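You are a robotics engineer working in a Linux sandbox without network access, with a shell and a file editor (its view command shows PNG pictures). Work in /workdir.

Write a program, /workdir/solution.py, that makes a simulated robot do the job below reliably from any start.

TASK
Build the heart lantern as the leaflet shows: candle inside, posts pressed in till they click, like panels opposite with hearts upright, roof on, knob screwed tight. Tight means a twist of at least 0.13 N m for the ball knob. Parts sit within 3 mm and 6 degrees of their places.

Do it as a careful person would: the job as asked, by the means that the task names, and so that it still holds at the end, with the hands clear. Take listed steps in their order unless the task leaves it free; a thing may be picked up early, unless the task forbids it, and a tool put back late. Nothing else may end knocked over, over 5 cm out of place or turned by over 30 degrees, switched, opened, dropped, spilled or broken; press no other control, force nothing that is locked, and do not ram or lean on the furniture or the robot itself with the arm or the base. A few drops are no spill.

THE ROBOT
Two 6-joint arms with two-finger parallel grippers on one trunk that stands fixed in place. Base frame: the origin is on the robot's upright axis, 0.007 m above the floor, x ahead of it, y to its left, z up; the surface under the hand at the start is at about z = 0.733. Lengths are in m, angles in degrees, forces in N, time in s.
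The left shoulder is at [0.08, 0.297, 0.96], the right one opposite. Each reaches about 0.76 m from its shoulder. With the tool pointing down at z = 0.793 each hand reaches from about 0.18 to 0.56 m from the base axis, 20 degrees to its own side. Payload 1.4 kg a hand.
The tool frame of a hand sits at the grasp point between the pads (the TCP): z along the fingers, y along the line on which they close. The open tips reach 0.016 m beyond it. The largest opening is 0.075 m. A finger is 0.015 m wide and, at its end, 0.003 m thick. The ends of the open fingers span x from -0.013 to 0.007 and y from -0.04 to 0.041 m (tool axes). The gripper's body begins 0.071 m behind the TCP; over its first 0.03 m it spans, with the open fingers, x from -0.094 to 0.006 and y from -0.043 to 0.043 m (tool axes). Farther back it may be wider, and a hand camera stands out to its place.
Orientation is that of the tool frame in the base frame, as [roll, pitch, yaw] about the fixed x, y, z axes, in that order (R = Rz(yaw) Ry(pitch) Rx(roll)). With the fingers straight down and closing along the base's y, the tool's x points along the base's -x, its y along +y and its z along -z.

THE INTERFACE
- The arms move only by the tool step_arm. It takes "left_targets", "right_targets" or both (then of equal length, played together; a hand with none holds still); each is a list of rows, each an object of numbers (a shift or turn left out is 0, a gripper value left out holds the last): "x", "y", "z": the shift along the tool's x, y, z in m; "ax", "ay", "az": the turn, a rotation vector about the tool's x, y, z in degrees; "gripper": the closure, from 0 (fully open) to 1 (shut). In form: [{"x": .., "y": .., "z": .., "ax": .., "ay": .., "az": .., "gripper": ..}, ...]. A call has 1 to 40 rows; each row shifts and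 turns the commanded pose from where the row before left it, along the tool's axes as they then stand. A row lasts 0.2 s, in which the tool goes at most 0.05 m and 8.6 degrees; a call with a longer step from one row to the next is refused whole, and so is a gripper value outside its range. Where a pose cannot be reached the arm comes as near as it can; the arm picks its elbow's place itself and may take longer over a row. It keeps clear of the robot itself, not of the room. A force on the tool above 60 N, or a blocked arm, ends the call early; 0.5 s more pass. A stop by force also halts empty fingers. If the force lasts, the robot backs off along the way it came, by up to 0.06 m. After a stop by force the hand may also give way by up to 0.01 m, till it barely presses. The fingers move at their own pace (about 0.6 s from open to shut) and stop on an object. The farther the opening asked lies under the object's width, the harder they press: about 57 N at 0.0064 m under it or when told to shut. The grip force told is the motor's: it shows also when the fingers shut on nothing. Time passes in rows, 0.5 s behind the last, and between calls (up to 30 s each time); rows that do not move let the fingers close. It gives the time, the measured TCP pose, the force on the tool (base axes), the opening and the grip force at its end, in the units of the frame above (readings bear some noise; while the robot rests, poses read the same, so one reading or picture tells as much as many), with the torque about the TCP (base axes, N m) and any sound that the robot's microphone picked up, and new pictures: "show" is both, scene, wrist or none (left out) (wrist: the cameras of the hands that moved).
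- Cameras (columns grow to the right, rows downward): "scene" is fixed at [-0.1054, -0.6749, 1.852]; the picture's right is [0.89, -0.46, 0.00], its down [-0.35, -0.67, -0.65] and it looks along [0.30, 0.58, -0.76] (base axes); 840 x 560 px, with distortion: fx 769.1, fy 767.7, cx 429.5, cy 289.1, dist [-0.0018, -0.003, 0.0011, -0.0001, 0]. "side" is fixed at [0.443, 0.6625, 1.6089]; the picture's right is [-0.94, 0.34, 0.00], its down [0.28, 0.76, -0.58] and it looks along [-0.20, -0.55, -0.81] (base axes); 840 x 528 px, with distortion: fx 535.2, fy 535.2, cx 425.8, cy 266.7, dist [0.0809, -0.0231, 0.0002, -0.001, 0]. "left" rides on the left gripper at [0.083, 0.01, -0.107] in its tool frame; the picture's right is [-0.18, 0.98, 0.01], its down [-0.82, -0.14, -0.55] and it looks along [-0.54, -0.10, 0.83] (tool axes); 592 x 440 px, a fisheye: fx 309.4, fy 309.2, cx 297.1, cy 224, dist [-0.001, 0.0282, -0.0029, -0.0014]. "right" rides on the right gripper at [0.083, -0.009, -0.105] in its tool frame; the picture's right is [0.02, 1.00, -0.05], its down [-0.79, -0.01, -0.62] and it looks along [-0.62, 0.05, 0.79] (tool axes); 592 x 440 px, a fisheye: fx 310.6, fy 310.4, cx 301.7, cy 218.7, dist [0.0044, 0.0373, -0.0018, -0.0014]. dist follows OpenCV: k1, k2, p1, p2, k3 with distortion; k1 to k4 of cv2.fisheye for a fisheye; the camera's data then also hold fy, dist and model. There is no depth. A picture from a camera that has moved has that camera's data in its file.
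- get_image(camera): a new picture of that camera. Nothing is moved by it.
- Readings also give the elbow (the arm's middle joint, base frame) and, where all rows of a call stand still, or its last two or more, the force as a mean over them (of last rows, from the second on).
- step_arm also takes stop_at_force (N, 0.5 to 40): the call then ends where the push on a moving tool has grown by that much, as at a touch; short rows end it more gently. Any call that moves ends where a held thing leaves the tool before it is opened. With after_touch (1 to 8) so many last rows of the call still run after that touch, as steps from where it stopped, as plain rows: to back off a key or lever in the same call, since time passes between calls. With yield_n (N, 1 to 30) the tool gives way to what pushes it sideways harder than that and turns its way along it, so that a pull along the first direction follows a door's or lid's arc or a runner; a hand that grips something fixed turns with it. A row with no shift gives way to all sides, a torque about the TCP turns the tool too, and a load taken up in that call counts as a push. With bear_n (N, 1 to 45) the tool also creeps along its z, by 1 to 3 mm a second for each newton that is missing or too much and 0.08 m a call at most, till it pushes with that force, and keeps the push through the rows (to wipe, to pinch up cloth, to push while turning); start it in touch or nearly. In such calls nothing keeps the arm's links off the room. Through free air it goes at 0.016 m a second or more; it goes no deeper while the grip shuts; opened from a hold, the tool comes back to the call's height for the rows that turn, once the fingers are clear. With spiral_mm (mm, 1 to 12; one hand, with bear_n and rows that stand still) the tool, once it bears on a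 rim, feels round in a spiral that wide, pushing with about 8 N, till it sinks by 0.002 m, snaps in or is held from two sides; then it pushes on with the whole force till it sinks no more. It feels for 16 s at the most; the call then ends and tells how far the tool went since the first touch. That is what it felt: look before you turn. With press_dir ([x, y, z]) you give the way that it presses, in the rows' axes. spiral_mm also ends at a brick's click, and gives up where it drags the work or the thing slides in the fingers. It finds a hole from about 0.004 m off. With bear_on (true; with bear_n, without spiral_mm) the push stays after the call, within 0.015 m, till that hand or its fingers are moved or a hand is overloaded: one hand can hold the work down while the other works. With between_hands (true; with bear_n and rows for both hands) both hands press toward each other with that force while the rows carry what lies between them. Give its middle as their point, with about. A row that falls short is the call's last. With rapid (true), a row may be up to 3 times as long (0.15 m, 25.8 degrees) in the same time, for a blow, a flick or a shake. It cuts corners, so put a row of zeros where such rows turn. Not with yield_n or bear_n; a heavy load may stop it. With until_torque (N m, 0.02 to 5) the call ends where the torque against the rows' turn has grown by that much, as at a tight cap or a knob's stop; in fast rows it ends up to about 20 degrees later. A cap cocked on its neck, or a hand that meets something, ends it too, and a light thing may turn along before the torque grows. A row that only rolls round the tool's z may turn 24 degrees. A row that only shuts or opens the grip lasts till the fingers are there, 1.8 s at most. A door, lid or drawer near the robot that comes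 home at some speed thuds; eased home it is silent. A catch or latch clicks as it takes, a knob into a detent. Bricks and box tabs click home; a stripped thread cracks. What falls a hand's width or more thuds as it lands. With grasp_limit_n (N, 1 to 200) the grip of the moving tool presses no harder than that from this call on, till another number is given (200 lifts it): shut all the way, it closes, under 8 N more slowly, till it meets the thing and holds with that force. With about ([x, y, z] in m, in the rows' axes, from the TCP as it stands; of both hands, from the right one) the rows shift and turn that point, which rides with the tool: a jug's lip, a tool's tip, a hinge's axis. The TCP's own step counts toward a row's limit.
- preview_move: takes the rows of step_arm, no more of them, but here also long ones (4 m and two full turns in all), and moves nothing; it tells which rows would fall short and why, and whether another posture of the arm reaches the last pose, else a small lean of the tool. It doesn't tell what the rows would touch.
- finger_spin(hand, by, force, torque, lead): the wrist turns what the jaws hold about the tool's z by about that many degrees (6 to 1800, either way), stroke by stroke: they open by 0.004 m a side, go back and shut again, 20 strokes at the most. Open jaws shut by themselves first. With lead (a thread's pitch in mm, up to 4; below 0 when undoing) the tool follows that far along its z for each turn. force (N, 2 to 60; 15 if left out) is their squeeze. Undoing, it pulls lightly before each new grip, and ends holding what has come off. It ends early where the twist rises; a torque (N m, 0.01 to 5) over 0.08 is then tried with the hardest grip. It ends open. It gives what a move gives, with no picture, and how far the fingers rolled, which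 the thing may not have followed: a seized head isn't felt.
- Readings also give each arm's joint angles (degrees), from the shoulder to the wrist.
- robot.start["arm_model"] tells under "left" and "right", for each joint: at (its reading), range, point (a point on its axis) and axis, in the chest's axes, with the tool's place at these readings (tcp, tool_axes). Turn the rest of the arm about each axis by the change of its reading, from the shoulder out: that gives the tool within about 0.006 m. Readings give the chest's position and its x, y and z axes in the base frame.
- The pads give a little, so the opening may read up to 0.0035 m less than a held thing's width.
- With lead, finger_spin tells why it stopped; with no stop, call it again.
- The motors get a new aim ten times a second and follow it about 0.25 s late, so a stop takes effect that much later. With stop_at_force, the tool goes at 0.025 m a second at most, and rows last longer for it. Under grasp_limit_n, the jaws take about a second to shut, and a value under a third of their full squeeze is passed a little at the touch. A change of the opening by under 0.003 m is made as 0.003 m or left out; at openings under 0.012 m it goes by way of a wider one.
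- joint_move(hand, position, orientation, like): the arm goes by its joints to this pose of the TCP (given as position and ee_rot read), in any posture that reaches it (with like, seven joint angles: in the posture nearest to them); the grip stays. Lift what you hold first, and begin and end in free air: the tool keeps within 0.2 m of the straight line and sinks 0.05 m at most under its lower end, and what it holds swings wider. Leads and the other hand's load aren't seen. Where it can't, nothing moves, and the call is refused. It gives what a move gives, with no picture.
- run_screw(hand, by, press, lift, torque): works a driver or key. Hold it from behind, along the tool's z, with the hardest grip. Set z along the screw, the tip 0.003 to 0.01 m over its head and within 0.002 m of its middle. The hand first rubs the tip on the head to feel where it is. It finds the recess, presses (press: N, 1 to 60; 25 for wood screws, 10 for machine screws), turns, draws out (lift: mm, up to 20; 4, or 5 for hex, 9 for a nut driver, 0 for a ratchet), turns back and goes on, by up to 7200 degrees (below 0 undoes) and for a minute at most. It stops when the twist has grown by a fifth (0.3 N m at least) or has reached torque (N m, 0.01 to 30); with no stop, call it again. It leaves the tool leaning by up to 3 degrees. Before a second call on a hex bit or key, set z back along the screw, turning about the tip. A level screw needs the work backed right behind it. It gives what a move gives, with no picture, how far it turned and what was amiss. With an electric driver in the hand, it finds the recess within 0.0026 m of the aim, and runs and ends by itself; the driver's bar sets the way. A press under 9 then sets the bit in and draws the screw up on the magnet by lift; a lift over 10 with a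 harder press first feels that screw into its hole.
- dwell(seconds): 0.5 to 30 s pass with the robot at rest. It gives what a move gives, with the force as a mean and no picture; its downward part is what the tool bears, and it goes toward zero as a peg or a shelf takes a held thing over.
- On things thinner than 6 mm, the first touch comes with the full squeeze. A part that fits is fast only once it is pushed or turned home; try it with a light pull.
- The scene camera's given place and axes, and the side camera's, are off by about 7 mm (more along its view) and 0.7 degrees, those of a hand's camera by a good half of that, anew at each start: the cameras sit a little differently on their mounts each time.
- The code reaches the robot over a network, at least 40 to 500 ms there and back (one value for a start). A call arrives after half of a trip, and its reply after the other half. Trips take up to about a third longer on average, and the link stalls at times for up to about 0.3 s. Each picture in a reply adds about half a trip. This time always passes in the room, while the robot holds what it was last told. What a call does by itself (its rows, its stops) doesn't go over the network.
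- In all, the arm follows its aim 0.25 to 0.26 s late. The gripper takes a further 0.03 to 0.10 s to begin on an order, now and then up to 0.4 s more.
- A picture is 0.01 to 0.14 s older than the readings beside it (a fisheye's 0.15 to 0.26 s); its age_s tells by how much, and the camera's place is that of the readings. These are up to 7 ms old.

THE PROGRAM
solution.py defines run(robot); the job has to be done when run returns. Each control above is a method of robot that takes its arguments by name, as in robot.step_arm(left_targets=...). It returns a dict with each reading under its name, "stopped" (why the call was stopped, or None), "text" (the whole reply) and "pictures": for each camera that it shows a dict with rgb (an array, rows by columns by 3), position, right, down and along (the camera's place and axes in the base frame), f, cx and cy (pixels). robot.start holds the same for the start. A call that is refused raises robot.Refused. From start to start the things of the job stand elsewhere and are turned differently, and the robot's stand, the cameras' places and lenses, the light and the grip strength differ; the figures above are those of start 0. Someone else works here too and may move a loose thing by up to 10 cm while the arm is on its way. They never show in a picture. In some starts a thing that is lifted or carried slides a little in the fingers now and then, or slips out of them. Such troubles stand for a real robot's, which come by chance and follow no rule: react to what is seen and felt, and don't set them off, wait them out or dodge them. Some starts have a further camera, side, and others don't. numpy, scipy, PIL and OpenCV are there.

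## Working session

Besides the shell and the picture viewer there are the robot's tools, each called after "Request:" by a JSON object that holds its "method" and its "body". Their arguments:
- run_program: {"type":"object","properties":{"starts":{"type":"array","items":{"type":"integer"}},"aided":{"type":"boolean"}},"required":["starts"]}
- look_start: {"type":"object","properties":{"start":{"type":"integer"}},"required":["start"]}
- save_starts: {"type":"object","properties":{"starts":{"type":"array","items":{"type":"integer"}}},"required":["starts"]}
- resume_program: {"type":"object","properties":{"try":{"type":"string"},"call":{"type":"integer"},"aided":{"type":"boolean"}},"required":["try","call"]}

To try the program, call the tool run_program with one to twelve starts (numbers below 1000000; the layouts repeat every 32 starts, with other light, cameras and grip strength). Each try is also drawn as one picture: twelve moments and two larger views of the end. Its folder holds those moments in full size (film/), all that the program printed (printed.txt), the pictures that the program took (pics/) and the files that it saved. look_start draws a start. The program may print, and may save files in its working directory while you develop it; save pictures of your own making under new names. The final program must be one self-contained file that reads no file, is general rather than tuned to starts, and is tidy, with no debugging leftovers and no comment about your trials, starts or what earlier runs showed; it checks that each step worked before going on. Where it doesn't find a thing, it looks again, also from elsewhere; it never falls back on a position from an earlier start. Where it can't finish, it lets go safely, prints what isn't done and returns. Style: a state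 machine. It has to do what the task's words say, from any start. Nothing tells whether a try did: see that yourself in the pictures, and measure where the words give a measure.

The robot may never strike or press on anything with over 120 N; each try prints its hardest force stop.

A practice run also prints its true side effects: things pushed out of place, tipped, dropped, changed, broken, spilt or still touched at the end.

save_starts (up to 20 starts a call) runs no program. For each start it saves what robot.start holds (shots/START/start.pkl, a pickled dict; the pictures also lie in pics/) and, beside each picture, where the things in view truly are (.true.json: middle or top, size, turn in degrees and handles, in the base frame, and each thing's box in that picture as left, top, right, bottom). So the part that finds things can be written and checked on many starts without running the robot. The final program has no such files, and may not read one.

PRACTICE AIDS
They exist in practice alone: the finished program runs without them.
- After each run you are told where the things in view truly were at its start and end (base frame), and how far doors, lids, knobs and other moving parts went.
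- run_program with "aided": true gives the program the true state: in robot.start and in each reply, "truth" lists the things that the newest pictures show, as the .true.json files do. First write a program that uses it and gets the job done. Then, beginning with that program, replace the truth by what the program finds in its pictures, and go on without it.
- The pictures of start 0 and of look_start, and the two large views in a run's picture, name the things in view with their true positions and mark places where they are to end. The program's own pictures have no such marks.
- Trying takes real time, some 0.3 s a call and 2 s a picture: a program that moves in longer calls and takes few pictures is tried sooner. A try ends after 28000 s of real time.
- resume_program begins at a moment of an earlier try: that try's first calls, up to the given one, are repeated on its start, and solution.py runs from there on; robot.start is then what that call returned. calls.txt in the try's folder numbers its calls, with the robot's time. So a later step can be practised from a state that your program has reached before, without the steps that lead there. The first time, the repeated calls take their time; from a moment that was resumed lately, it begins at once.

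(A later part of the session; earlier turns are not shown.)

Request:
{"method": "run_program", "body": {"starts": [3030,3031,3032,3033,3034,3035,3036,3037,3038,3039,3040,3041]}}

```text
start 3030: the program ran to its end; ended at 1458 s after 838 calls; force stops 0; side effects: none; picture: runs/046_start3030/film.png
truly, at the start (base frame, m): lantern base middle [0.278, 0.1, 0.772], turned -175.0 degrees; flameless candle middle [0.411, 0.386, 0.797], turned -22.0 degrees; lantern panel middle [0.431, 0.188, 0.822], turned 18.0 degrees; lantern panel middle [0.398, 0.296, 0.822], turned -169.0 degrees; lantern panel middle [0.406, 0.263, 0.822], turned 16.0 degrees; lantern panel middle [0.421, 0.211, 0.822], turned -164.0 degrees; lantern roof middle [0.316, -0.283, 0.792], turned -84.0 degrees; lantern post middle [0.471, -0.163, 0.83], turned -94.0 degrees; lantern post middle [0.46, -0.221, 0.83], turned 86.0 degrees; lantern post middle [0.449, -0.278, 0.83], turned 79.0 degrees; lantern post middle [0.438, -0.336, 0.83], turned 84.0 degrees; ball knob middle [0.339, -0.105, 0.771], turned 46.0 degrees; panel rack middle [0.414, 0.237, 0.771], turned -74.0 degrees; lantern project board middle [0.372, 0.001, 0.753], turned -93.0 degrees; post rack middle [0.455, -0.249, 0.767], turned -101.0 degrees; lantern leaflet middle [0.709, -0.04, 0.871], turned -101.0 degrees
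truly, at the end (base frame, m): lantern base middle [0.28, 0.102, 0.772], turned -176.0 degrees; flameless candle middle [0.279, 0.101, 0.821], turned 178.0 degrees; lantern panel middle [0.275, 0.151, 0.838], turned 4.0 degrees; lantern panel middle [0.23, 0.099, 0.838], turned 94.0 degrees; lantern panel middle [0.328, 0.106, 0.838], turned -85.0 degrees; lantern panel middle [0.283, 0.054, 0.838], turned -176.0 degrees; lantern roof middle [0.28, 0.102, 0.924], turned 3.0 degrees; lantern post middle [0.325, 0.155, 0.833], turned -86.0 degrees; lantern post middle [0.227, 0.147, 0.833], turned -176.0 degrees; lantern post middle [0.235, 0.049, 0.833], turned 5.0 degrees; lantern post middle [0.332, 0.057, 0.833], turned 94.0 degrees; ball knob middle [0.28, 0.102, 0.963], turned -72.0 degrees; panel rack middle [0.414, 0.238, 0.771], turned -74.0 degrees; post rack middle [0.453, -0.249, 0.767], turned -101.0 degrees

start 3031: the program ran to its end; ended at 2163 s after 1142 calls; force stops 0; side effects: none; picture: runs/046_start3031/film.png
truly, at the start (base frame, m): lantern base middle [0.482, -0.082, 0.77], turned 7.0 degrees; flameless candle middle [0.537, 0.105, 0.796], turned 130.0 degrees; lantern panel middle [0.466, 0.27, 0.822], turned -16.0 degrees; lantern panel middle [0.457, 0.237, 0.822], turned 165.0 degrees; lantern panel middle [0.421, 0.107, 0.822], turned 165.0 degrees; lantern panel middle [0.436, 0.161, 0.822], turned 164.0 degrees; lantern roof middle [0.318, -0.374, 0.791], turned 77.0 degrees; lantern post middle [0.522, -0.398, 0.831], turned -77.0 degrees; lantern post middle [0.508, -0.338, 0.831], turned -161.0 degrees; lantern post middle [0.495, -0.278, 0.831], turned -167.0 degrees; lantern post middle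 [0.481, -0.218, 0.831], turned -71.0 degrees; ball knob middle [0.633, -0.303, 0.759], turned 21.0 degrees; post rack middle [0.501, -0.308, 0.765], turned 103.0 degrees; lantern project board middle [0.417, -0.051, 0.75], turned -91.0 degrees; panel rack middle [0.443, 0.189, 0.769], turned 74.0 degrees
truly, at the end (base frame, m): lantern base middle [0.334, -0.048, 0.77], turned -1.0 degrees; flameless candle middle [0.333, -0.048, 0.821], turned 107.0 degrees; lantern panel middle [0.333, -0.099, 0.839], turned -1.0 degrees; lantern panel middle [0.385, -0.048, 0.839], turned 89.0 degrees; lantern panel middle [0.282, -0.046, 0.839], turned 89.0 degrees; lantern panel middle [0.334, 0.004, 0.839], turned 179.0 degrees; lantern roof middle [0.334, -0.048, 0.929], turned -2.0 degrees; lantern post middle [0.283, 0.004, 0.834], turned -1.0 degrees; lantern post middle [0.384, -0.1, 0.834], turned 179.0 degrees; lantern post middle [0.282, -0.099, 0.834], turned 180.0 degrees; lantern post middle [0.385, 0.003, 0.834], turned -91.0 degrees; ball knob middle [0.334, -0.048, 0.97], turned 158.0 degrees; post rack middle [0.501, -0.308, 0.765], turned 103.0 degrees; panel rack middle [0.444, 0.188, 0.769], turned 74.0 degrees

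start 3032: the program ran to its end; ended at 2103 s after 974 calls; force stops 0; side effects: none; picture: runs/046_start3032/film.png
truly, at the start (base frame, m): lantern base middle [0.399, 0.176, 0.766], turned -6.0 degrees; flameless candle middle [0.559, 0.335, 0.789], turned -101.0 degrees; lantern panel middle [0.335, 0.343, 0.813], turned -81.0 degrees; lantern panel middle [0.386, 0.351, 0.813], turned -81.0 degrees; lantern panel middle [0.486, 0.366, 0.813], turned -81.0 degrees; lantern panel middle [0.436, 0.359, 0.813], turned -81.0 degrees; lantern roof middle [0.408, -0.043, 0.785], turned -27.0 degrees; lantern post middle [0.542, -0.178, 0.821], turned 79.0 degrees; lantern post middle [0.547, -0.123, 0.821], turned 1.0 degrees; lantern post middle [0.552, -0.068, 0.821], turned -89.0 degrees; lantern post middle [0.557, -0.012, 0.821], turned 1.0 degrees; ball knob middle [0.642, -0.086, 0.756], turned 85.0 degrees; panel rack middle [0.411, 0.355, 0.764], turned 9.0 degrees; lantern project board middle [0.422, 0.134, 0.747], turned -81.0 degrees; post rack middle [0.55, -0.095, 0.761], turned 85.0 degrees
truly, at the end (base frame, m): lantern base middle [0.398, 0.177, 0.766], turned -6.0 degrees; flameless candle middle [0.398, 0.178, 0.811], turned 101.0 degrees; lantern panel middle [0.394, 0.131, 0.828], turned 174.0 degrees; lantern panel middle [0.352, 0.183, 0.828], turned 84.0 degrees; lantern panel middle [0.444, 0.173, 0.828], turned 84.0 degrees; lantern panel middle [0.403, 0.224, 0.828], turned 174.0 degrees; lantern roof middle [0.398, 0.177, 0.909], turned -7.0 degrees; lantern post middle [0.357, 0.228, 0.823], turned 83.0 degrees; lantern post middle [0.347, 0.136, 0.823], turned 84.0 degrees; lantern post middle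 [0.439, 0.126, 0.823], turned -6.0 degrees; lantern post middle [0.449, 0.218, 0.823], turned -6.0 degrees; ball knob middle [0.398, 0.177, 0.946], turned 96.0 degrees; panel rack middle [0.41, 0.355, 0.764], turned 9.0 degrees; lantern project board middle [0.422, 0.134, 0.747], turned -81.0 degrees

start 3033: the program ran to its end; ended at 1389 s after 820 calls; force stops 0; side effects: none; picture: runs/046_start3033/film.png
truly, at the start (base frame, m): lantern base middle [0.317, -0.065, 0.755], turned -3.0 degrees; flameless candle middle [0.243, 0.091, 0.78], turned -107.0 degrees; lantern panel middle [0.397, 0.252, 0.805], turned -159.0 degrees; lantern panel middle [0.406, 0.197, 0.805], turned -159.0 degrees; lantern panel middle [0.409, 0.166, 0.805], turned -154.0 degrees; lantern panel middle [0.446, 0.095, 0.805], turned -159.0 degrees; lantern roof middle [0.231, -0.386, 0.775], turned 170.0 degrees; lantern post middle [0.402, -0.385, 0.814], turned 148.0 degrees; lantern post middle [0.427, -0.332, 0.814], turned -116.0 degrees; lantern post middle [0.453, -0.279, 0.814], turned -20.0 degrees; lantern post middle [0.479, -0.225, 0.814], turned 150.0 degrees; ball knob middle [0.493, 0.028, 0.753], turned 103.0 degrees; post rack middle [0.44, -0.305, 0.75], turned 64.0 degrees; panel rack middle [0.416, 0.171, 0.754], turned -69.0 degrees; lantern project board middle [0.355, -0.065, 0.735], turned -96.0 degrees; lantern leaflet middle [0.666, -0.1, 0.858], turned -98.0 degrees
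truly, at the end (base frame, m): lantern base middle [0.315, -0.064, 0.755], turned -4.0 degrees; flameless candle middle [0.314, -0.063, 0.804], turned -169.0 degrees; lantern panel middle [0.317, -0.014, 0.821], turned 176.0 degrees; lantern panel middle [0.266, -0.06, 0.821], turned 86.0 degrees; lantern panel middle [0.365, -0.066, 0.821], turned 86.0 degrees; lantern panel middle [0.311, -0.113, 0.821], turned 176.0 degrees; lantern roof middle [0.314, -0.063, 0.908], turned 176.0 degrees; lantern post middle [0.367, -0.017, 0.817], turned 87.0 degrees; lantern post middle [0.361, -0.116, 0.817], turned 176.0 degrees; lantern post middle [0.262, -0.11, 0.817], turned -94.0 degrees; lantern post middle [0.269, -0.011, 0.817], turned 177.0 degrees; ball knob middle [0.314, -0.063, 0.947], turned -11.0 degrees; post rack middle [0.44, -0.305, 0.75], turned 64.0 degrees; panel rack middle [0.416, 0.172, 0.754], turned -69.0 degrees

start 3034: the program ran to its end; ended at 1483 s after 906 calls; force stops 0; side effects: none; picture: runs/046_start3034/film.png
truly, at the start (base frame, m): lantern base middle [0.405, 0.092, 0.755], turned 102.0 degrees; flameless candle middle [0.345, 0.518, 0.779], turned 23.0 degrees; lantern panel middle [0.387, 0.451, 0.803], turned 15.0 degrees; lantern panel middle [0.395, 0.399, 0.803], turned -165.0 degrees; lantern panel middle [0.421, 0.299, 0.803], turned -165.0 degrees; lantern panel middle [0.398, 0.371, 0.803], turned -171.0 degrees; lantern roof middle [0.384, -0.123, 0.775], turned 100.0 degrees; lantern post middle [0.6, 0.031, 0.811], turned 89.0 degrees; lantern post middle [0.599, -0.025, 0.811], turned 89.0 degrees; lantern post middle [0.598, -0.081, 0.811], turned 95.0 degrees; lantern post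 middle [0.596, -0.138, 0.811], turned 175.0 degrees; ball knob middle [0.257, 0.246, 0.754], turned 53.0 degrees; lantern project board middle [0.43, 0.144, 0.736], turned -76.0 degrees; panel rack middle [0.402, 0.374, 0.754], turned -75.0 degrees; post rack middle [0.598, -0.053, 0.751], turned -91.0 degrees; lantern leaflet middle [0.757, 0.205, 0.861], turned -78.0 degrees
truly, at the end (base frame, m): lantern base middle [0.403, 0.09, 0.755], turned 102.0 degrees; flameless candle middle [0.404, 0.09, 0.802], turned 20.0 degrees; lantern panel middle [0.412, 0.044, 0.818], turned 12.0 degrees; lantern panel middle [0.357, 0.081, 0.818], turned 101.0 degrees; lantern panel middle [0.449, 0.1, 0.818], turned 102.0 degrees; lantern panel middle [0.393, 0.136, 0.818], turned -168.0 degrees; lantern roof middle [0.403, 0.09, 0.9], turned 100.0 degrees; lantern post middle [0.459, 0.054, 0.814], turned 11.0 degrees; lantern post middle [0.44, 0.145, 0.814], turned 101.0 degrees; lantern post middle [0.348, 0.127, 0.814], turned -169.0 degrees; lantern post middle [0.367, 0.035, 0.814], turned -168.0 degrees; ball knob middle [0.403, 0.09, 0.938], turned -80.0 degrees; panel rack middle [0.402, 0.374, 0.754], turned -75.0 degrees; lantern project board middle [0.43, 0.144, 0.736], turned -76.0 degrees

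start 3035: the program ran to its end; ended at 1565 s after 947 calls; force stops 0; side effects: none; picture: runs/046_start3035/film.png
truly, at the start (base frame, m): lantern base middle [0.357, 0.105, 0.756], turned -79.0 degrees; flameless candle middle [0.214, 0.108, 0.779], turned 15.0 degrees; lantern panel middle [0.408, 0.344, 0.803], turned -108.0 degrees; lantern panel middle [0.457, 0.328, 0.803], turned -108.0 degrees; lantern panel middle [0.33, 0.363, 0.803], turned 67.0 degrees; lantern panel middle [0.36, 0.359, 0.803], turned 72.0 degrees; lantern roof middle [0.354, -0.181, 0.775], turned -20.0 degrees; lantern post middle [0.529, -0.214, 0.811], turned 103.0 degrees; lantern post middle [0.52, -0.159, 0.811], turned 4.0 degrees; lantern post middle [0.51, -0.105, 0.811], turned -80.0 degrees; lantern post middle [0.501, -0.05, 0.811], turned 94.0 degrees; ball knob middle [0.505, 0.061, 0.754], turned -91.0 degrees; lantern project board middle [0.369, 0.113, 0.737], turned -82.0 degrees; panel rack middle [0.384, 0.352, 0.755], turned 162.0 degrees; lantern leaflet middle [0.678, 0.128, 0.862], turned -85.0 degrees; post rack middle [0.515, -0.132, 0.751], turned 100.0 degrees
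truly, at the end (base frame, m): lantern base middle [0.359, 0.109, 0.756], turned -82.0 degrees; flameless candle middle [0.359, 0.11, 0.802], turned 61.0 degrees; lantern panel middle [0.313, 0.103, 0.818], turned 99.0 degrees; lantern panel middle [0.365, 0.064, 0.818], turned -172.0 degrees; lantern panel middle [0.351, 0.155, 0.818], turned 8.0 degrees; lantern panel middle [0.404, 0.117, 0.818], turned -82.0 degrees; lantern roof middle [0.359, 0.11, 0.899], turned -83.0 degrees; lantern post middle [0.411, 0.07, 0.814], turned 98.0 degrees; lantern post middle [0.32, 0.057, 0.814], turned 8.0 degrees; lantern post middle [0.306, 0.148, 0.814], turned 8.0 degrees; lantern post middle [0.398, 0.162, 0.814], turned 98.0 degrees; ball knob middle [0.359, 0.11, 0.935], turned -88.0 degrees; panel rack middle [0.383, 0.352, 0.755], turned 162.0 degrees; lantern project board middle [0.37, 0.113, 0.737], turned -82.0 degrees

start 3036: the program ran to its end; ended at 1756 s after 1005 calls; force stops 0; side effects: none; picture: runs/046_start3036/film.png
truly, at the start (base frame, m): lantern base middle [0.461, -0.136, 0.761], turned 116.0 degrees; flameless candle middle [0.343, 0.164, 0.788], turned 109.0 degrees; lantern panel middle [0.496, 0.135, 0.815], turned 160.0 degrees; lantern panel middle [0.468, 0.089, 0.815], turned 154.0 degrees; lantern panel middle [0.438, 0.058, 0.815], turned -28.0 degrees; lantern panel middle [0.411, 0.006, 0.815], turned -28.0 degrees; lantern roof middle [0.238, -0.453, 0.782], turned 74.0 degrees; lantern post middle [0.359, -0.511, 0.824], turned 54.0 degrees; lantern post middle [0.392, -0.457, 0.824], turned 142.0 degrees; lantern post middle [0.425, -0.402, 0.824], turned -25.0 degrees; lantern post middle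 [0.458, -0.348, 0.824], turned -25.0 degrees; ball knob middle [0.261, 0.08, 0.759], turned -113.0 degrees; post rack middle [0.408, -0.429, 0.755], turned 59.0 degrees; lantern project board middle [0.375, -0.141, 0.74], turned -103.0 degrees; panel rack middle [0.452, 0.084, 0.759], turned -118.0 degrees
truly, at the end (base frame, m): lantern base middle [0.298, -0.131, 0.761], turned 180.0 degrees; flameless candle middle [0.298, -0.132, 0.813], turned 15.0 degrees; lantern panel middle [0.297, -0.077, 0.832], turned -180.0 degrees; lantern panel middle [0.244, -0.131, 0.832], turned 90.0 degrees; lantern panel middle [0.352, -0.132, 0.832], turned -90.0 degrees; lantern panel middle [0.297, -0.184, 0.832], turned 0.0 degrees; lantern roof middle [0.298, -0.131, 0.925], turned -91.0 degrees; lantern post middle [0.351, -0.078, 0.827], turned 0.0 degrees; lantern post middle [0.245, -0.078, 0.827], turned -90.0 degrees; lantern post middle [0.245, -0.184, 0.827], turned -90.0 degrees; lantern post middle [0.351, -0.184, 0.827], turned -90.0 degrees; ball knob middle [0.298, -0.131, 0.968], turned 172.0 degrees; post rack middle [0.407, -0.429, 0.755], turned 59.0 degrees; lantern project board middle [0.375, -0.141, 0.74], turned -103.0 degrees

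start 3037: the program ran to its end; ended at 1845 s after 1082 calls; force stops 0; side effects: none; picture: runs/046_start3037/film.png
truly, at the start (base frame, m): lantern base middle [0.392, -0.084, 0.772], turned -85.0 degrees; flameless candle middle [0.562, -0.034, 0.799], turned -7.0 degrees; lantern panel middle [0.523, 0.072, 0.826], turned 7.0 degrees; lantern panel middle [0.519, 0.104, 0.826], turned -1.0 degrees; lantern panel middle [0.502, 0.244, 0.826], turned 7.0 degrees; lantern panel middle [0.509, 0.187, 0.826], turned 7.0 degrees; lantern roof middle [0.315, -0.459, 0.793], turned -167.0 degrees; lantern post middle [0.502, -0.216, 0.835], turned 84.0 degrees; lantern post middle [0.496, -0.278, 0.835], turned 85.0 degrees; lantern post middle [0.491, -0.341, 0.835], turned 85.0 degrees; lantern post middle [0.486, -0.404, 0.835], turned 92.0 degrees; ball knob middle [0.398, -0.188, 0.771], turned -10.0 degrees; post rack middle [0.494, -0.31, 0.767], turned -95.0 degrees; lantern project board middle [0.435, -0.075, 0.752], turned -100.0 degrees; panel rack middle [0.513, 0.158, 0.771], turned 97.0 degrees
truly, at the end (base frame, m): lantern base middle [0.393, -0.087, 0.772], turned -85.0 degrees; flameless candle middle [0.395, -0.087, 0.824], turned -17.0 degrees; lantern panel middle [0.397, -0.139, 0.843], turned 5.0 degrees; lantern panel middle [0.446, -0.081, 0.843], turned -85.0 degrees; lantern panel middle [0.341, -0.091, 0.843], turned -85.0 degrees; lantern panel middle [0.388, -0.034, 0.843], turned 5.0 degrees; lantern roof middle [0.394, -0.087, 0.935], turned -176.0 degrees; lantern post middle [0.337, -0.039, 0.838], turned -175.0 degrees; lantern post middle [0.441, -0.03, 0.838], turned 95.0 degrees; lantern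 post middle [0.346, -0.144, 0.838], turned 95.0 degrees; lantern post middle [0.45, -0.134, 0.838], turned 94.0 degrees; ball knob middle [0.394, -0.087, 0.977], turned -27.0 degrees; post rack middle [0.493, -0.31, 0.767], turned -95.0 degrees; panel rack middle [0.513, 0.158, 0.771], turned 97.0 degrees

start 3038: the program ran to its end; ended at 2126 s after 1119 calls; force stops 0; side effects: none; picture: runs/046_start3038/film.png
truly, at the start (base frame, m): lantern base middle [0.482, -0.042, 0.761], turned 34.0 degrees; flameless candle middle [0.278, 0.305, 0.786], turned -98.0 degrees; lantern panel middle [0.333, 0.242, 0.811], turned -107.0 degrees; lantern panel middle [0.385, 0.226, 0.811], turned -107.0 degrees; lantern panel middle [0.488, 0.194, 0.811], turned 73.0 degrees; lantern panel middle [0.436, 0.21, 0.811], turned -107.0 degrees; lantern roof middle [0.361, -0.327, 0.781], turned 65.0 degrees; lantern post middle [0.592, -0.306, 0.82], turned -79.0 degrees; lantern post middle [0.581, -0.249, 0.82], turned -170.0 degrees; lantern post middle [0.569, -0.191, 0.82], turned -163.0 degrees; lantern post middle [0.558, -0.133, 0.82], turned 95.0 degrees; ball knob middle [0.235, 0.037, 0.759], turned -68.0 degrees; lantern project board middle [0.412, -0.007, 0.742], turned -81.0 degrees; panel rack middle [0.41, 0.218, 0.76], turned -17.0 degrees; post rack middle [0.575, -0.22, 0.756], turned 101.0 degrees
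truly, at the end (base frame, m): lantern base middle [0.395, 0.003, 0.761], turned -1.0 degrees; flameless candle middle [0.395, 0.003, 0.81], turned -176.0 degrees; lantern panel middle [0.346, 0.003, 0.827], turned 89.0 degrees; lantern panel middle [0.393, -0.046, 0.827], turned 179.0 degrees; lantern panel middle [0.395, 0.052, 0.827], turned -1.0 degrees; lantern panel middle [0.444, 0.003, 0.827], turned 89.0 degrees; lantern roof middle [0.394, 0.002, 0.913], turned -2.0 degrees; lantern post middle [0.445, 0.051, 0.823], turned -91.0 degrees; lantern post middle [0.347, 0.053, 0.823], turned -91.0 degrees; lantern post middle [0.443, -0.047, 0.823], turned 179.0 degrees; lantern post middle [0.345, -0.045, 0.823], turned 89.0 degrees; ball knob middle [0.394, 0.002, 0.952], turned -40.0 degrees; panel rack middle [0.41, 0.218, 0.76], turned -17.0 degrees

start 3039: the program ran to its end; ended at 1641 s after 889 calls; force stops 0; side effects: none; picture: runs/046_start3039/film.png
truly, at the start (base frame, m): lantern base middle [0.434, -0.141, 0.755], turned 145.0 degrees; flameless candle middle [0.571, 0.239, 0.782], turned -118.0 degrees; lantern panel middle [0.618, 0.06, 0.808], turned 63.0 degrees; lantern panel middle [0.568, 0.085, 0.808], turned -117.0 degrees; lantern panel middle [0.466, 0.136, 0.808], turned 63.0 degrees; lantern panel middle [0.496, 0.11, 0.808], turned -113.0 degrees; lantern roof middle [0.317, -0.38, 0.777], turned -114.0 degrees; lantern post middle [0.437, -0.489, 0.817], turned -117.0 degrees; lantern post middle [0.465, -0.434, 0.817], turned -117.0 degrees; lantern post middle [0.493, -0.379, 0.817], turned 147.0 degrees; lantern post middle [0.52, -0.324, 0.817], turned -117.0 degrees; ball knob middle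 [0.416, -0.288, 0.754], turned -15.0 degrees; post rack middle [0.479, -0.406, 0.75], turned 63.0 degrees; lantern project board middle [0.444, -0.132, 0.735], turned -102.0 degrees; panel rack middle [0.542, 0.098, 0.754], turned -27.0 degrees
truly, at the end (base frame, m): lantern base middle [0.434, -0.144, 0.755], turned 145.0 degrees; flameless candle middle [0.433, -0.143, 0.806], turned -170.0 degrees; lantern panel middle [0.392, -0.115, 0.824], turned 55.0 degrees; lantern panel middle [0.463, -0.101, 0.824], turned 145.0 degrees; lantern panel middle [0.404, -0.185, 0.824], turned -35.0 degrees; lantern panel middle [0.476, -0.174, 0.824], turned -125.0 degrees; lantern roof middle [0.434, -0.144, 0.914], turned -126.0 degrees; lantern post middle [0.422, -0.072, 0.82], turned -125.0 degrees; lantern post middle [0.506, -0.131, 0.82], turned 145.0 degrees; lantern post middle [0.447, -0.215, 0.82], turned 55.0 degrees; lantern post middle [0.363, -0.156, 0.82], turned 144.0 degrees; ball knob middle [0.434, -0.144, 0.955], turned -69.0 degrees; post rack middle [0.479, -0.407, 0.75], turned 63.0 degrees; lantern project board middle [0.444, -0.132, 0.735], turned -102.0 degrees

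start 3040: the program ran to its end; ended at 1592 s after 921 calls; force stops 0; side effects: none; picture: runs/046_start3040/film.png
truly, at the start (base frame, m): lantern base middle [0.402, 0.194, 0.758], turned 76.0 degrees; flameless candle middle [0.28, 0.068, 0.785], turned 42.0 degrees; lantern panel middle [0.319, 0.303, 0.811], turned 0.0 degrees; lantern panel middle [0.305, 0.376, 0.811], turned 0.0 degrees; lantern panel middle [0.305, 0.491, 0.811], turned 180.0 degrees; lantern panel middle [0.308, 0.412, 0.811], turned -1.0 degrees; lantern roof middle [0.366, -0.203, 0.779], turned -76.0 degrees; lantern post middle [0.508, -0.159, 0.82], turned -81.0 degrees; lantern post middle [0.505, -0.096, 0.82], turned 99.0 degrees; lantern post middle [0.502, -0.033, 0.82], turned -174.0 degrees; lantern post middle [0.498, 0.03, 0.82], turned -87.0 degrees; ball knob middle [0.181, 0.248, 0.756], turned 86.0 degrees; lantern project board middle [0.338, 0.171, 0.737], turned -78.0 degrees; panel rack middle [0.305, 0.405, 0.756], turned 90.0 degrees; post rack middle [0.503, -0.064, 0.752], turned 93.0 degrees; lantern leaflet middle [0.667, 0.228, 0.865], turned -90.0 degrees
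truly, at the end (base frame, m): lantern base middle [0.404, 0.175, 0.758], turned 0.0 degrees; flameless candle middle [0.404, 0.175, 0.81], turned -15.0 degrees; lantern panel middle [0.403, 0.228, 0.828], turned 0.0 degrees; lantern panel middle [0.351, 0.174, 0.828], turned -90.0 degrees; lantern panel middle [0.456, 0.176, 0.828], turned 90.0 degrees; lantern panel middle [0.403, 0.123, 0.828], turned 1.0 degrees; lantern roof middle [0.405, 0.176, 0.92], turned 0.0 degrees; lantern post middle [0.351, 0.228, 0.824], turned -1.0 degrees; lantern post middle [0.351, 0.123, 0.824], turned 180.0 degrees; lantern post middle [0.457, 0.123, 0.824], turned 91.0 degrees; lantern post middle [0.456, 0.228, 0.824], turned -90.0 degrees; ball knob middle [0.405, 0.176, 0.962], turned 85.0 degrees; panel rack middle [0.305, 0.405, 0.756], turned 90.0 degrees; lantern project board middle [0.339, 0.172, 0.737], turned -78.0 degrees

start 3041: the program ran to its end; ended at 1506 s after 905 calls; force stops 0; side effects: none; picture: runs/046_start3041/film.png
truly, at the start (base frame, m): lantern base middle [0.379, 0.089, 0.762], turned -170.0 degrees; flameless candle middle [0.557, 0.174, 0.788], turned 4.0 degrees; lantern panel middle [0.366, 0.244, 0.813], turned -17.0 degrees; lantern panel middle [0.383, 0.297, 0.813], turned -17.0 degrees; lantern panel middle [0.399, 0.35, 0.813], turned -17.0 degrees; lantern panel middle [0.415, 0.403, 0.813], turned -17.0 degrees; lantern roof middle [0.359, -0.104, 0.783], turned -79.0 degrees; lantern post middle [0.613, -0.241, 0.822], turned -68.0 degrees; lantern post middle [0.59, -0.185, 0.822], turned -68.0 degrees; lantern post middle [0.567, -0.129, 0.822], turned -68.0 degrees; lantern post middle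 [0.544, -0.073, 0.822], turned -68.0 degrees; ball knob middle [0.608, 0.034, 0.76], turned 172.0 degrees; panel rack middle [0.391, 0.324, 0.76], turned 73.0 degrees; lantern project board middle [0.433, 0.076, 0.742], turned -76.0 degrees
truly, at the end (base frame, m): lantern base middle [0.38, 0.092, 0.762], turned -170.0 degrees; flameless candle middle [0.38, 0.091, 0.812], turned 19.0 degrees; lantern panel middle [0.33, 0.083, 0.83], turned -79.0 degrees; lantern panel middle [0.389, 0.042, 0.83], turned 11.0 degrees; lantern panel middle [0.37, 0.142, 0.83], turned 10.0 degrees; lantern panel middle [0.429, 0.102, 0.83], turned -79.0 degrees; lantern roof middle [0.379, 0.092, 0.918], turned -81.0 degrees; lantern post middle [0.42, 0.151, 0.825], turned -80.0 degrees; lantern post middle [0.438, 0.051, 0.825], turned -80.0 degrees; lantern post middle [0.339, 0.033, 0.825], turned -79.0 degrees; lantern post middle [0.321, 0.132, 0.825], turned 10.0 degrees; ball knob middle [0.379, 0.092, 0.958], turned -177.0 degrees; panel rack middle [0.391, 0.324, 0.76], turned 73.0 degrees
```

```bash
cd /workdir && cp solution.py v/clean_3.py && rm -rf v/src_clean3 && cp -r src v/src_clean3; ls runs/046_start3030 runs/046_start3030/film; for d in runs/046*; do echo $d $(wc -c < $d/printed.txt) $(ls $d/pics | wc -l); done; head -c 600 runs/046_start3030/calls.txt; python3 -c "
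from PIL import Image
print(Image.open('/workdir/runs/046_start3030/film.png').size)"
```

```text
runs/046_start3030:
calls.txt
film
film.png
pics
printed.txt
solution.py

runs/046_start3030/film:
00_0s.png
01_36s.png
02_85s.png
03_145s.png
04_237s.png
05_342s.png
06_533s.png
07_733s.png
08_908s.png
09_1062s.png
10_1306s.png
11_1458s.png
runs/046_start3030 0 400
runs/046_start3031 0 596
runs/046_start3032 0 484
runs/046_start3033 0 400
runs/046_start3034 0 436
runs/046_start3035 0 444
runs/046_start3036 0 480
runs/046_start3037 0 504
runs/046_start3038 0 520
runs/046_start3039 0 432
runs/046_start3040 0 460
runs/046_start3041 0 428
1 3.7 s step_arm
2 7.8 s step_arm
3 8.6 s joint_move
4 9.5 s joint_move
5 11.8 s step_arm
6 12.9 s dwell
7 13.1 s get_image
8 17.7 s step_arm
9 18.9 s dwell
10 19.0 s get_image
11 24.0 s step_arm
12 25.2 s dwell
13 25.4 s get_image
14 29.8 s step_arm
15 30.9 s dwell
16 31.1 s get_image
17 36.5 s step_arm
18 37.6 s dwell
19 37.8 s get_image
20 41.6 s step_arm
21 42.7 s dwell
22 42.9 s get_image
23 47.9 s step_arm
24 49.0 s dwell
25 49.2 s get_image
26 53.0 s step_arm
27 54.1 s dwell
28 54.3 s get_image
29 57.8 s step_arm
30 60.1 s step_arm
31 61.2 s dwell
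32 61.4 s get_image
33 66.0 s step_arm
(1280, 1000)
```

View /workdir/runs/046_start3036/film.png

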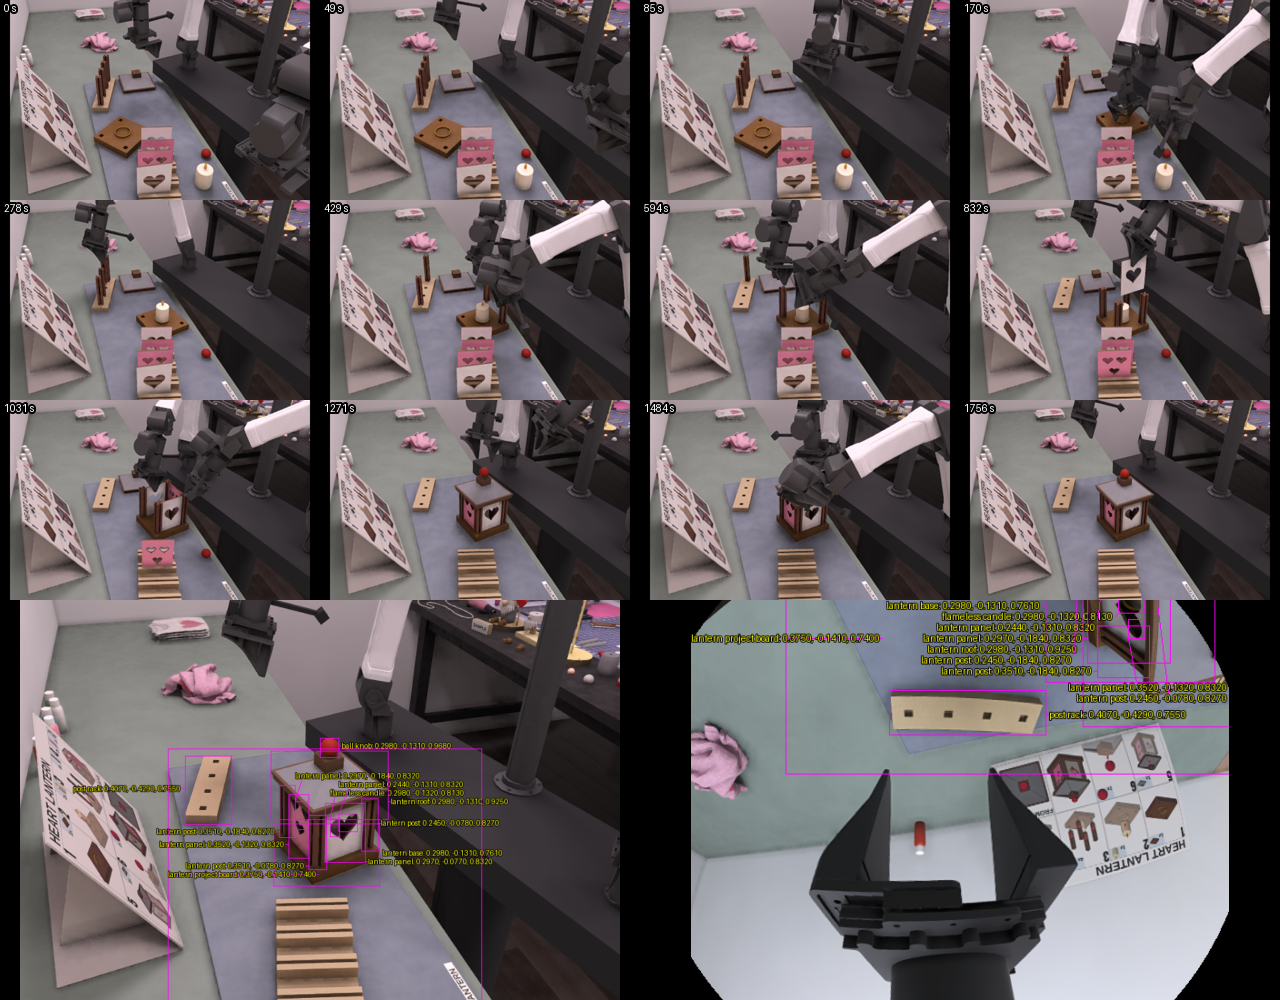

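```bash
cd /workdir && cat > /tmp/c.py <<'EOF'
import numpy as np,glob,cv2
# true end places of run 046 (mm, degrees): base, candle, 4 panels, roof, 4 posts, knob
T={3030:"280 102 772 -176;279 101 821 0;275 151 838 4;230 99 838 94;328 106 838 -85;283 54 838 -176;280 102 924 3;325 155 833 -86;227 147 833 -176;235 49 833 5;332 57 833 94;280 102 963 0",
3031:"334 -48 770 -1;333 -48 821 0;333 -99 839 -1;385 -48 839 89;282 -46 839 89;334 4 839 179;334 -48 929 -2;283 4 834 -1;384 -100 834 179;282 -99 834 180;385 3 834 -91;334 -48 970 0",
3032:"398 177 766 -6;398 178 811 0;394 131 828 174;352 183 828 84;444 173 828 84;403 224 828 174;398 177 909 -7;357 228 823 83;347 136 823 84;439 126 823 -6;449 218 823 -6;398 177 946 0",
3033:"315 -64 755 -4;314 -63 804 0;317 -14 821 176;266 -60 821 86;365 -66 821 86;311 -113 821 176;314 -63 908 176;367 -17 817 87;361 -116 817 176;262 -110 817 -94;269 -11 817 177;314 -63 947 0",
3034:"403 90 755 102;404 90 802 0;412 44 818 12;357 81 818 101;449 100 818 102;393 136 818 -168;403 90 900 100;459 54 814 11;440 145 814 101;348 127 814 -169;367 35 814 -168;403 90 938 0",
3035:"359 109 756 -82;359 110 802 0;313 103 818 99;365 64 818 -172;351 155 818 8;404 117 818 -82;359 110 899 -83;411 70 814 98;320 57 814 8;306 148 814 8;398 162 814 98;359 110 935 0",
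3036:"298 -131 761 180;298 -132 813 0;297 -77 832 -180;244 -131 832 90;352 -132 832 -90;297 -184 832 0;298 -131 925 -91;351 -78 827 0;245 -78 827 -90;245 -184 827 -90;351 -184 827 -90;298 -131 968 0",
3037:"393 -87 772 -85;395 -87 824 0;397 -139 843 5;446 -81 843 -85;341 -91 843 -85;388 -34 843 5;394 -87 935 -176;337 -39 838 -175;441 -30 838 95;346 -144 838 95;450 -134 838 94;394 -87 977 0",
3038:"395 3 761 -1;395 3 810 0;346 3 827 89;393 -46 827 179;395 52 827 -1;444 3 827 89;394 2 913 -2;445 51 823 -91;347 53 823 -91;443 -47 823 179;345 -45 823 89;394 2 952 0",
3039:"434 -144 755 145;433 -143 806 0;392 -115 824 55;463 -101 824 145;404 -185 824 -35;476 -174 824 -125;434 -144 914 -126;422 -72 820 -125;506 -131 820 145;447 -215 820 55;363 -156 820 144;434 -144 955 0",
3040:"404 175 758 0;404 175 810 0;403 228 828 0;351 174 828 -90;456 176 828 90;403 123 828 1;405 176 920 0;351 228 824 -1;351 123 824 180;457 123 824 91;456 228 824 -90;405 176 962 0",
3041:"380 92 762 -170;380 91 812 0;330 83 830 -79;389 42 830 11;370 142 830 10;429 102 830 -79;379 92 918 -81;420 151 825 -80;438 51 825 -80;339 33 825 -79;321 132 825 10;379 92 958 0"}
A={s:np.array([[float(x) for x in r.split()] for r in t.split(';')]) for s,t in T.items()}
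for s,a in A.items():
    r=a[:,:3]-a[0,:3]; y=np.radians(a[0,3]); xy=r[:,:2]@np.array([[np.cos(y),-np.sin(y)],[np.sin(y),np.cos(y)]])
    span=np.abs(xy[7:11]).mean(); side=np.linalg.norm(xy-np.round(xy/span)*span,axis=1).max()
    turn=np.abs((a[2:11,3]-a[0,3]+45)%90-45).max()
    print(s,'size %.3f'%(span/50),'aside %.1f mm'%side,'turn',turn,'heights/size',(r[[1,2,7,6,11],2]/(span/50)).round(1),'panel pairs',np.abs(xy[2]+xy[5]).max().round(),np.abs(xy[3]+xy[4]).max().round())
tiles=[]
for d in sorted(glob.glob('runs/046*')):
    im=cv2.imread(sorted(glob.glob(d+'/film/11_*'))[0]); first=cv2.imread(sorted(glob.glob(d+'/film/00_*'))[0])
    f=im.astype(float); red=(f[...,2]>2.2*f[...,1])&(f[...,2]>2.2*f[...,0])&(f[...,2]>70)&(np.abs(f-first).sum(2)>40)
    m=cv2.GaussianBlur(red.astype(np.float32),(0,0),4); v,u=np.unravel_index(m.argmax(),m.shape)
    p=cv2.copyMakeBorder(im,200,200,200,200,0)[v+200-60:v+200+160,u+200-110:u+200+110]
    p=cv2.resize(p,(330,330),interpolation=cv2.INTER_CUBIC); cv2.putText(p,d[-4:],(4,20),0,.7,(0,255,255),2); tiles.append(p)
cv2.imwrite('v/b.jpg',np.vstack([np.hstack(tiles[k:k+4]) for k in (0,4,8)]))
EOF
python3 /tmp/c.py
```

```text
3030 size 0.981 aside 1.6 mm turn 1.0 heights/size [ 50.   67.3  62.2 155.  194.8] panel pairs 2.0 2.0
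3031 size 1.025 aside 1.3 mm turn 1.0 heights/size [ 49.8  67.3  62.4 155.1 195.1] panel pairs 1.0 2.0
3032 size 0.925 aside 1.2 mm turn 1.0 heights/size [ 48.6  67.   61.6 154.5 194.5] panel pairs 1.0 2.0
3033 size 0.989 aside 1.6 mm turn 1.0 heights/size [ 49.5  66.7  62.7 154.6 194. ] panel pairs 2.0 2.0
3034 size 0.936 aside 1.1 mm turn 2.0 heights/size [ 50.2  67.3  63.  154.8 195.4] panel pairs 1.0 1.0
3035 size 0.925 aside 1.8 mm turn 1.0 heights/size [ 49.7  67.   62.7 154.6 193.5] panel pairs 2.0 2.0
3036 size 1.060 aside 1.4 mm turn 1.0 heights/size [ 49.1  67.   62.3 154.7 195.3] panel pairs 2.0 1.0
3037 size 1.047 aside 2.0 mm turn 1.0 heights/size [ 49.7  67.8  63.1 155.7 195.9] panel pairs 1.0 2.0
3038 size 0.980 aside 1.4 mm turn 1.0 heights/size [ 50.   67.3  63.3 155.1 194.9] panel pairs 0.0 2.0
3039 size 1.026 aside 1.4 mm turn 1.0 heights/size [ 49.7  67.2  63.3 154.9 194.8] panel pairs 1.0 2.0
3040 size 1.052 aside 1.4 mm turn 1.0 heights/size [ 49.4  66.5  62.7 153.9 193.8] panel pairs 2.0 1.0
3041 size 1.009 aside 1.4 mm turn 1.0 heights/size [ 49.5  67.4  62.4 154.6 194.2] panel pairs 1.0 1.0
```

View /workdir/v/b.jpg

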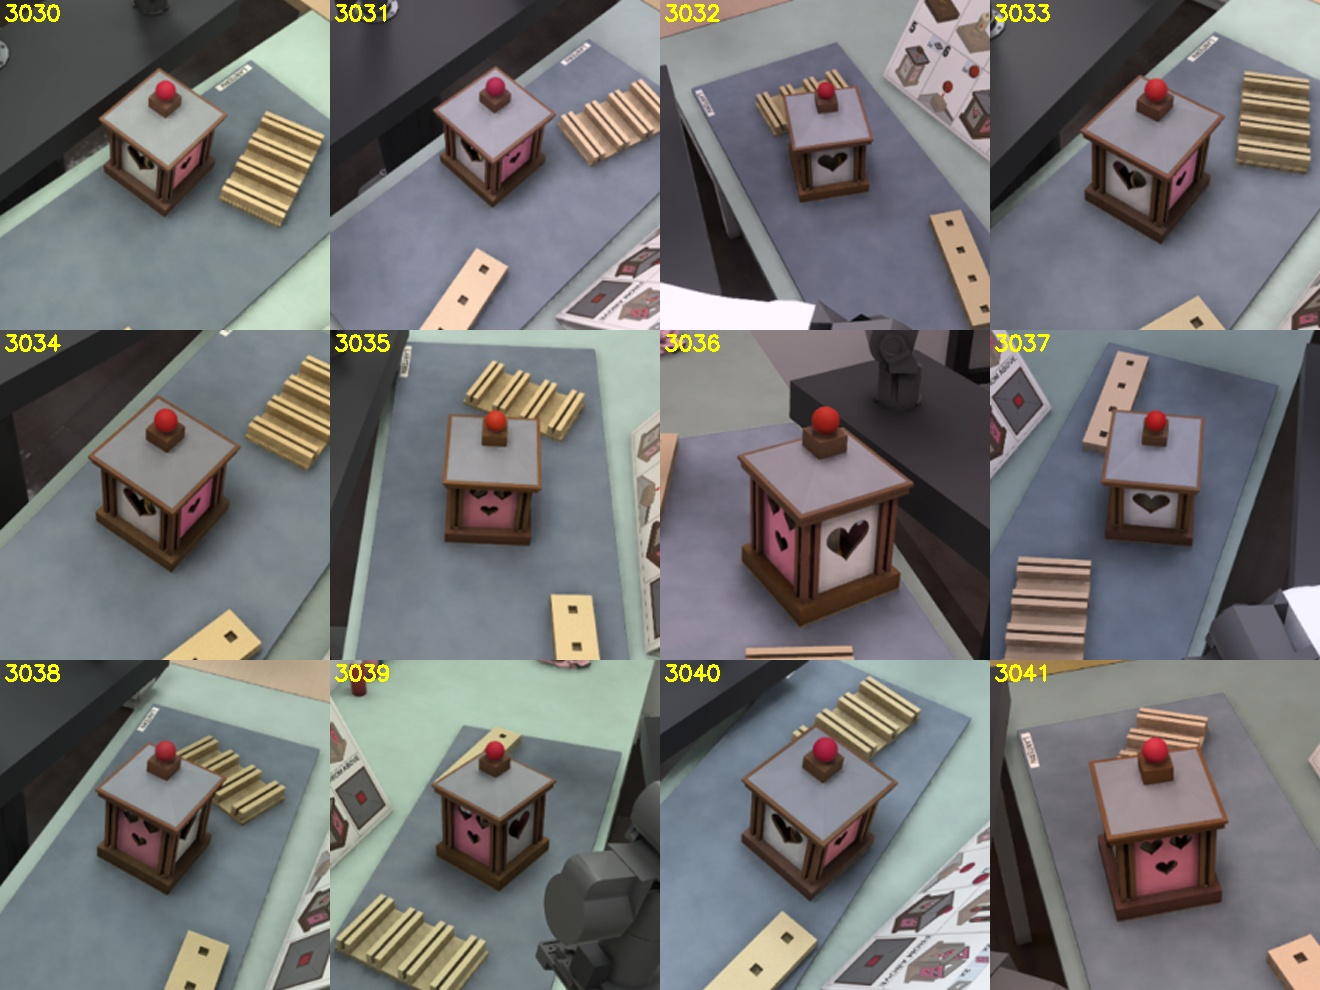

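```bash
cd /workdir && cmp solution.py runs/046_start3041/solution.py && echo same && python3 dev/lint.py && wc -l solution.py && grep -nE "open\(|pickle|truth|print\(|imwrite|np\.load|os\." solution.py; grep -n "#" solution.py | cut -c1-170
```

```text
same
once: ['run']
unused globals: []
attrs never read: set()
long: []
2257 solution.py
2245:            print(f"Not done: the {part.shape.name} is not {'in its place' if part.seat is None else 'fast'}.")
2255:            print(f"Setback: {setback}.")
35:# ---------------------------------------------------------------- geometry
147:# ---------------------------------------------------------------- arms
150:# A finger's cross sections in tool axes (mm): z, far edge x, near edge x, thickness.
153:# Balls that fill the gripper's body and motor (mm): x, y, z, radius.
157:# What is unknown about an arm: each joint's zero and gain, the wrist's sag and slack under
158:# load, the shoulder's pose and the tool's pose.
162:STIFFNESS = np.array([80, 80, 80, 10, 10, 10]) * DEG  # N m for each degree that a joint trails its command
163:LEAST_ELBOW = 40  # an arm that is stretched further strays far from its readings
277:# ---------------------------------------------------------------- shapes
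280:# The kit's measures in mm; each kit is some percent larger or smaller as a whole.
475:# Parts that can be taken up after a fall: half their thickness, the middle of their body, and the height and
476:# colour of the mark that tells their ends apart (the tenon, the flame).
486:# ---------------------------------------------------------------- seeing
488:# Colours: log(red / green) and log(blue / green) after white balance, their spreads,
489:# and the least log brightness against the picture's usual one.
497:APART = 7 * MM  # the middle of a part keeps at least this far from any other part
498:# Turns that spread the knob's axis evenly over all directions, the upright one first.
700:# ---------------------------------------------------------------- what is known
709:RECOGNISED = 0.35  # the least likeness of a part that is found
710:FALL_DOUBT = 0.08  # how much more of it a fallen part needs, which has many more poses to match by chance
711:DOUBTFUL, CONFIRMED, SURE = 0.45, 0.55, 0.85  # shares of a part's edges that lie on edges in the pictures
723:        self.axis = Z  # the ball knob looks the same however it has rolled; this is its axis within its pose
724:        self.fast = self.shape not in (POST, KNOB)  # a post has yet to click, the knob to be tightened
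1157:# ---------------------------------------------------------------- moving
1162:SLACK = 3 * MM  # by about this much the balls that stand for an arm are bigger than the arm
1163:# Joint swings (degrees) that shake an arm out of its friction.
1165:MOST_LAG = 21  # degrees; an arm with a joint this far behind its command counts as blocked
1166:LIGHT_TOUCH = 2.5  # N
1194:        self.clicked = False  # whether a catch was heard since the present step began
1195:        self.shunned = []  # tool poses that have not served
1484:# ---------------------------------------------------------------- planning
1489:FIRST_STROKE = 60  # degrees by which the knob is turned onto its thread before it is let go
1490:HOPELESS = -10.0  # the merit of a step that cannot be made; an easy one has about 0
1491:DETOUR = 1.2  # the merit that setting a thing down on the way has to gain
1530:# A knob that has rolled is set down with the hand leaning otherwise than when it was taken.
1532:# A post that lies on its side is taken with the very tips of the fingers.
1534:# A post that slides in the pads before it clicks is held with its top against the palm.
1866:# ---------------------------------------------------------------- the job
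1868:# Where the left hand surveys the table from (the right one mirrors it): x, y, z, heading, tilt, roll.
1872:# How the left hand holds the knob up to be looked at, and from where it looks at it in the other hand.
1876:# Twists as the wrist reads them, its friction included (N m): the knob runs freely below the first; it is
1877:# tight at the last, or when it has taken more than the second over STRAINED_TURN degrees.
1881:SINK = 2.5 * MM  # a part that sinks this far below the mouth of its place has gone in
1882:STAGES = np.array([17, 50, 200]) * MM  # the depths at which it is checked on its way down
1995:    # -- states
```

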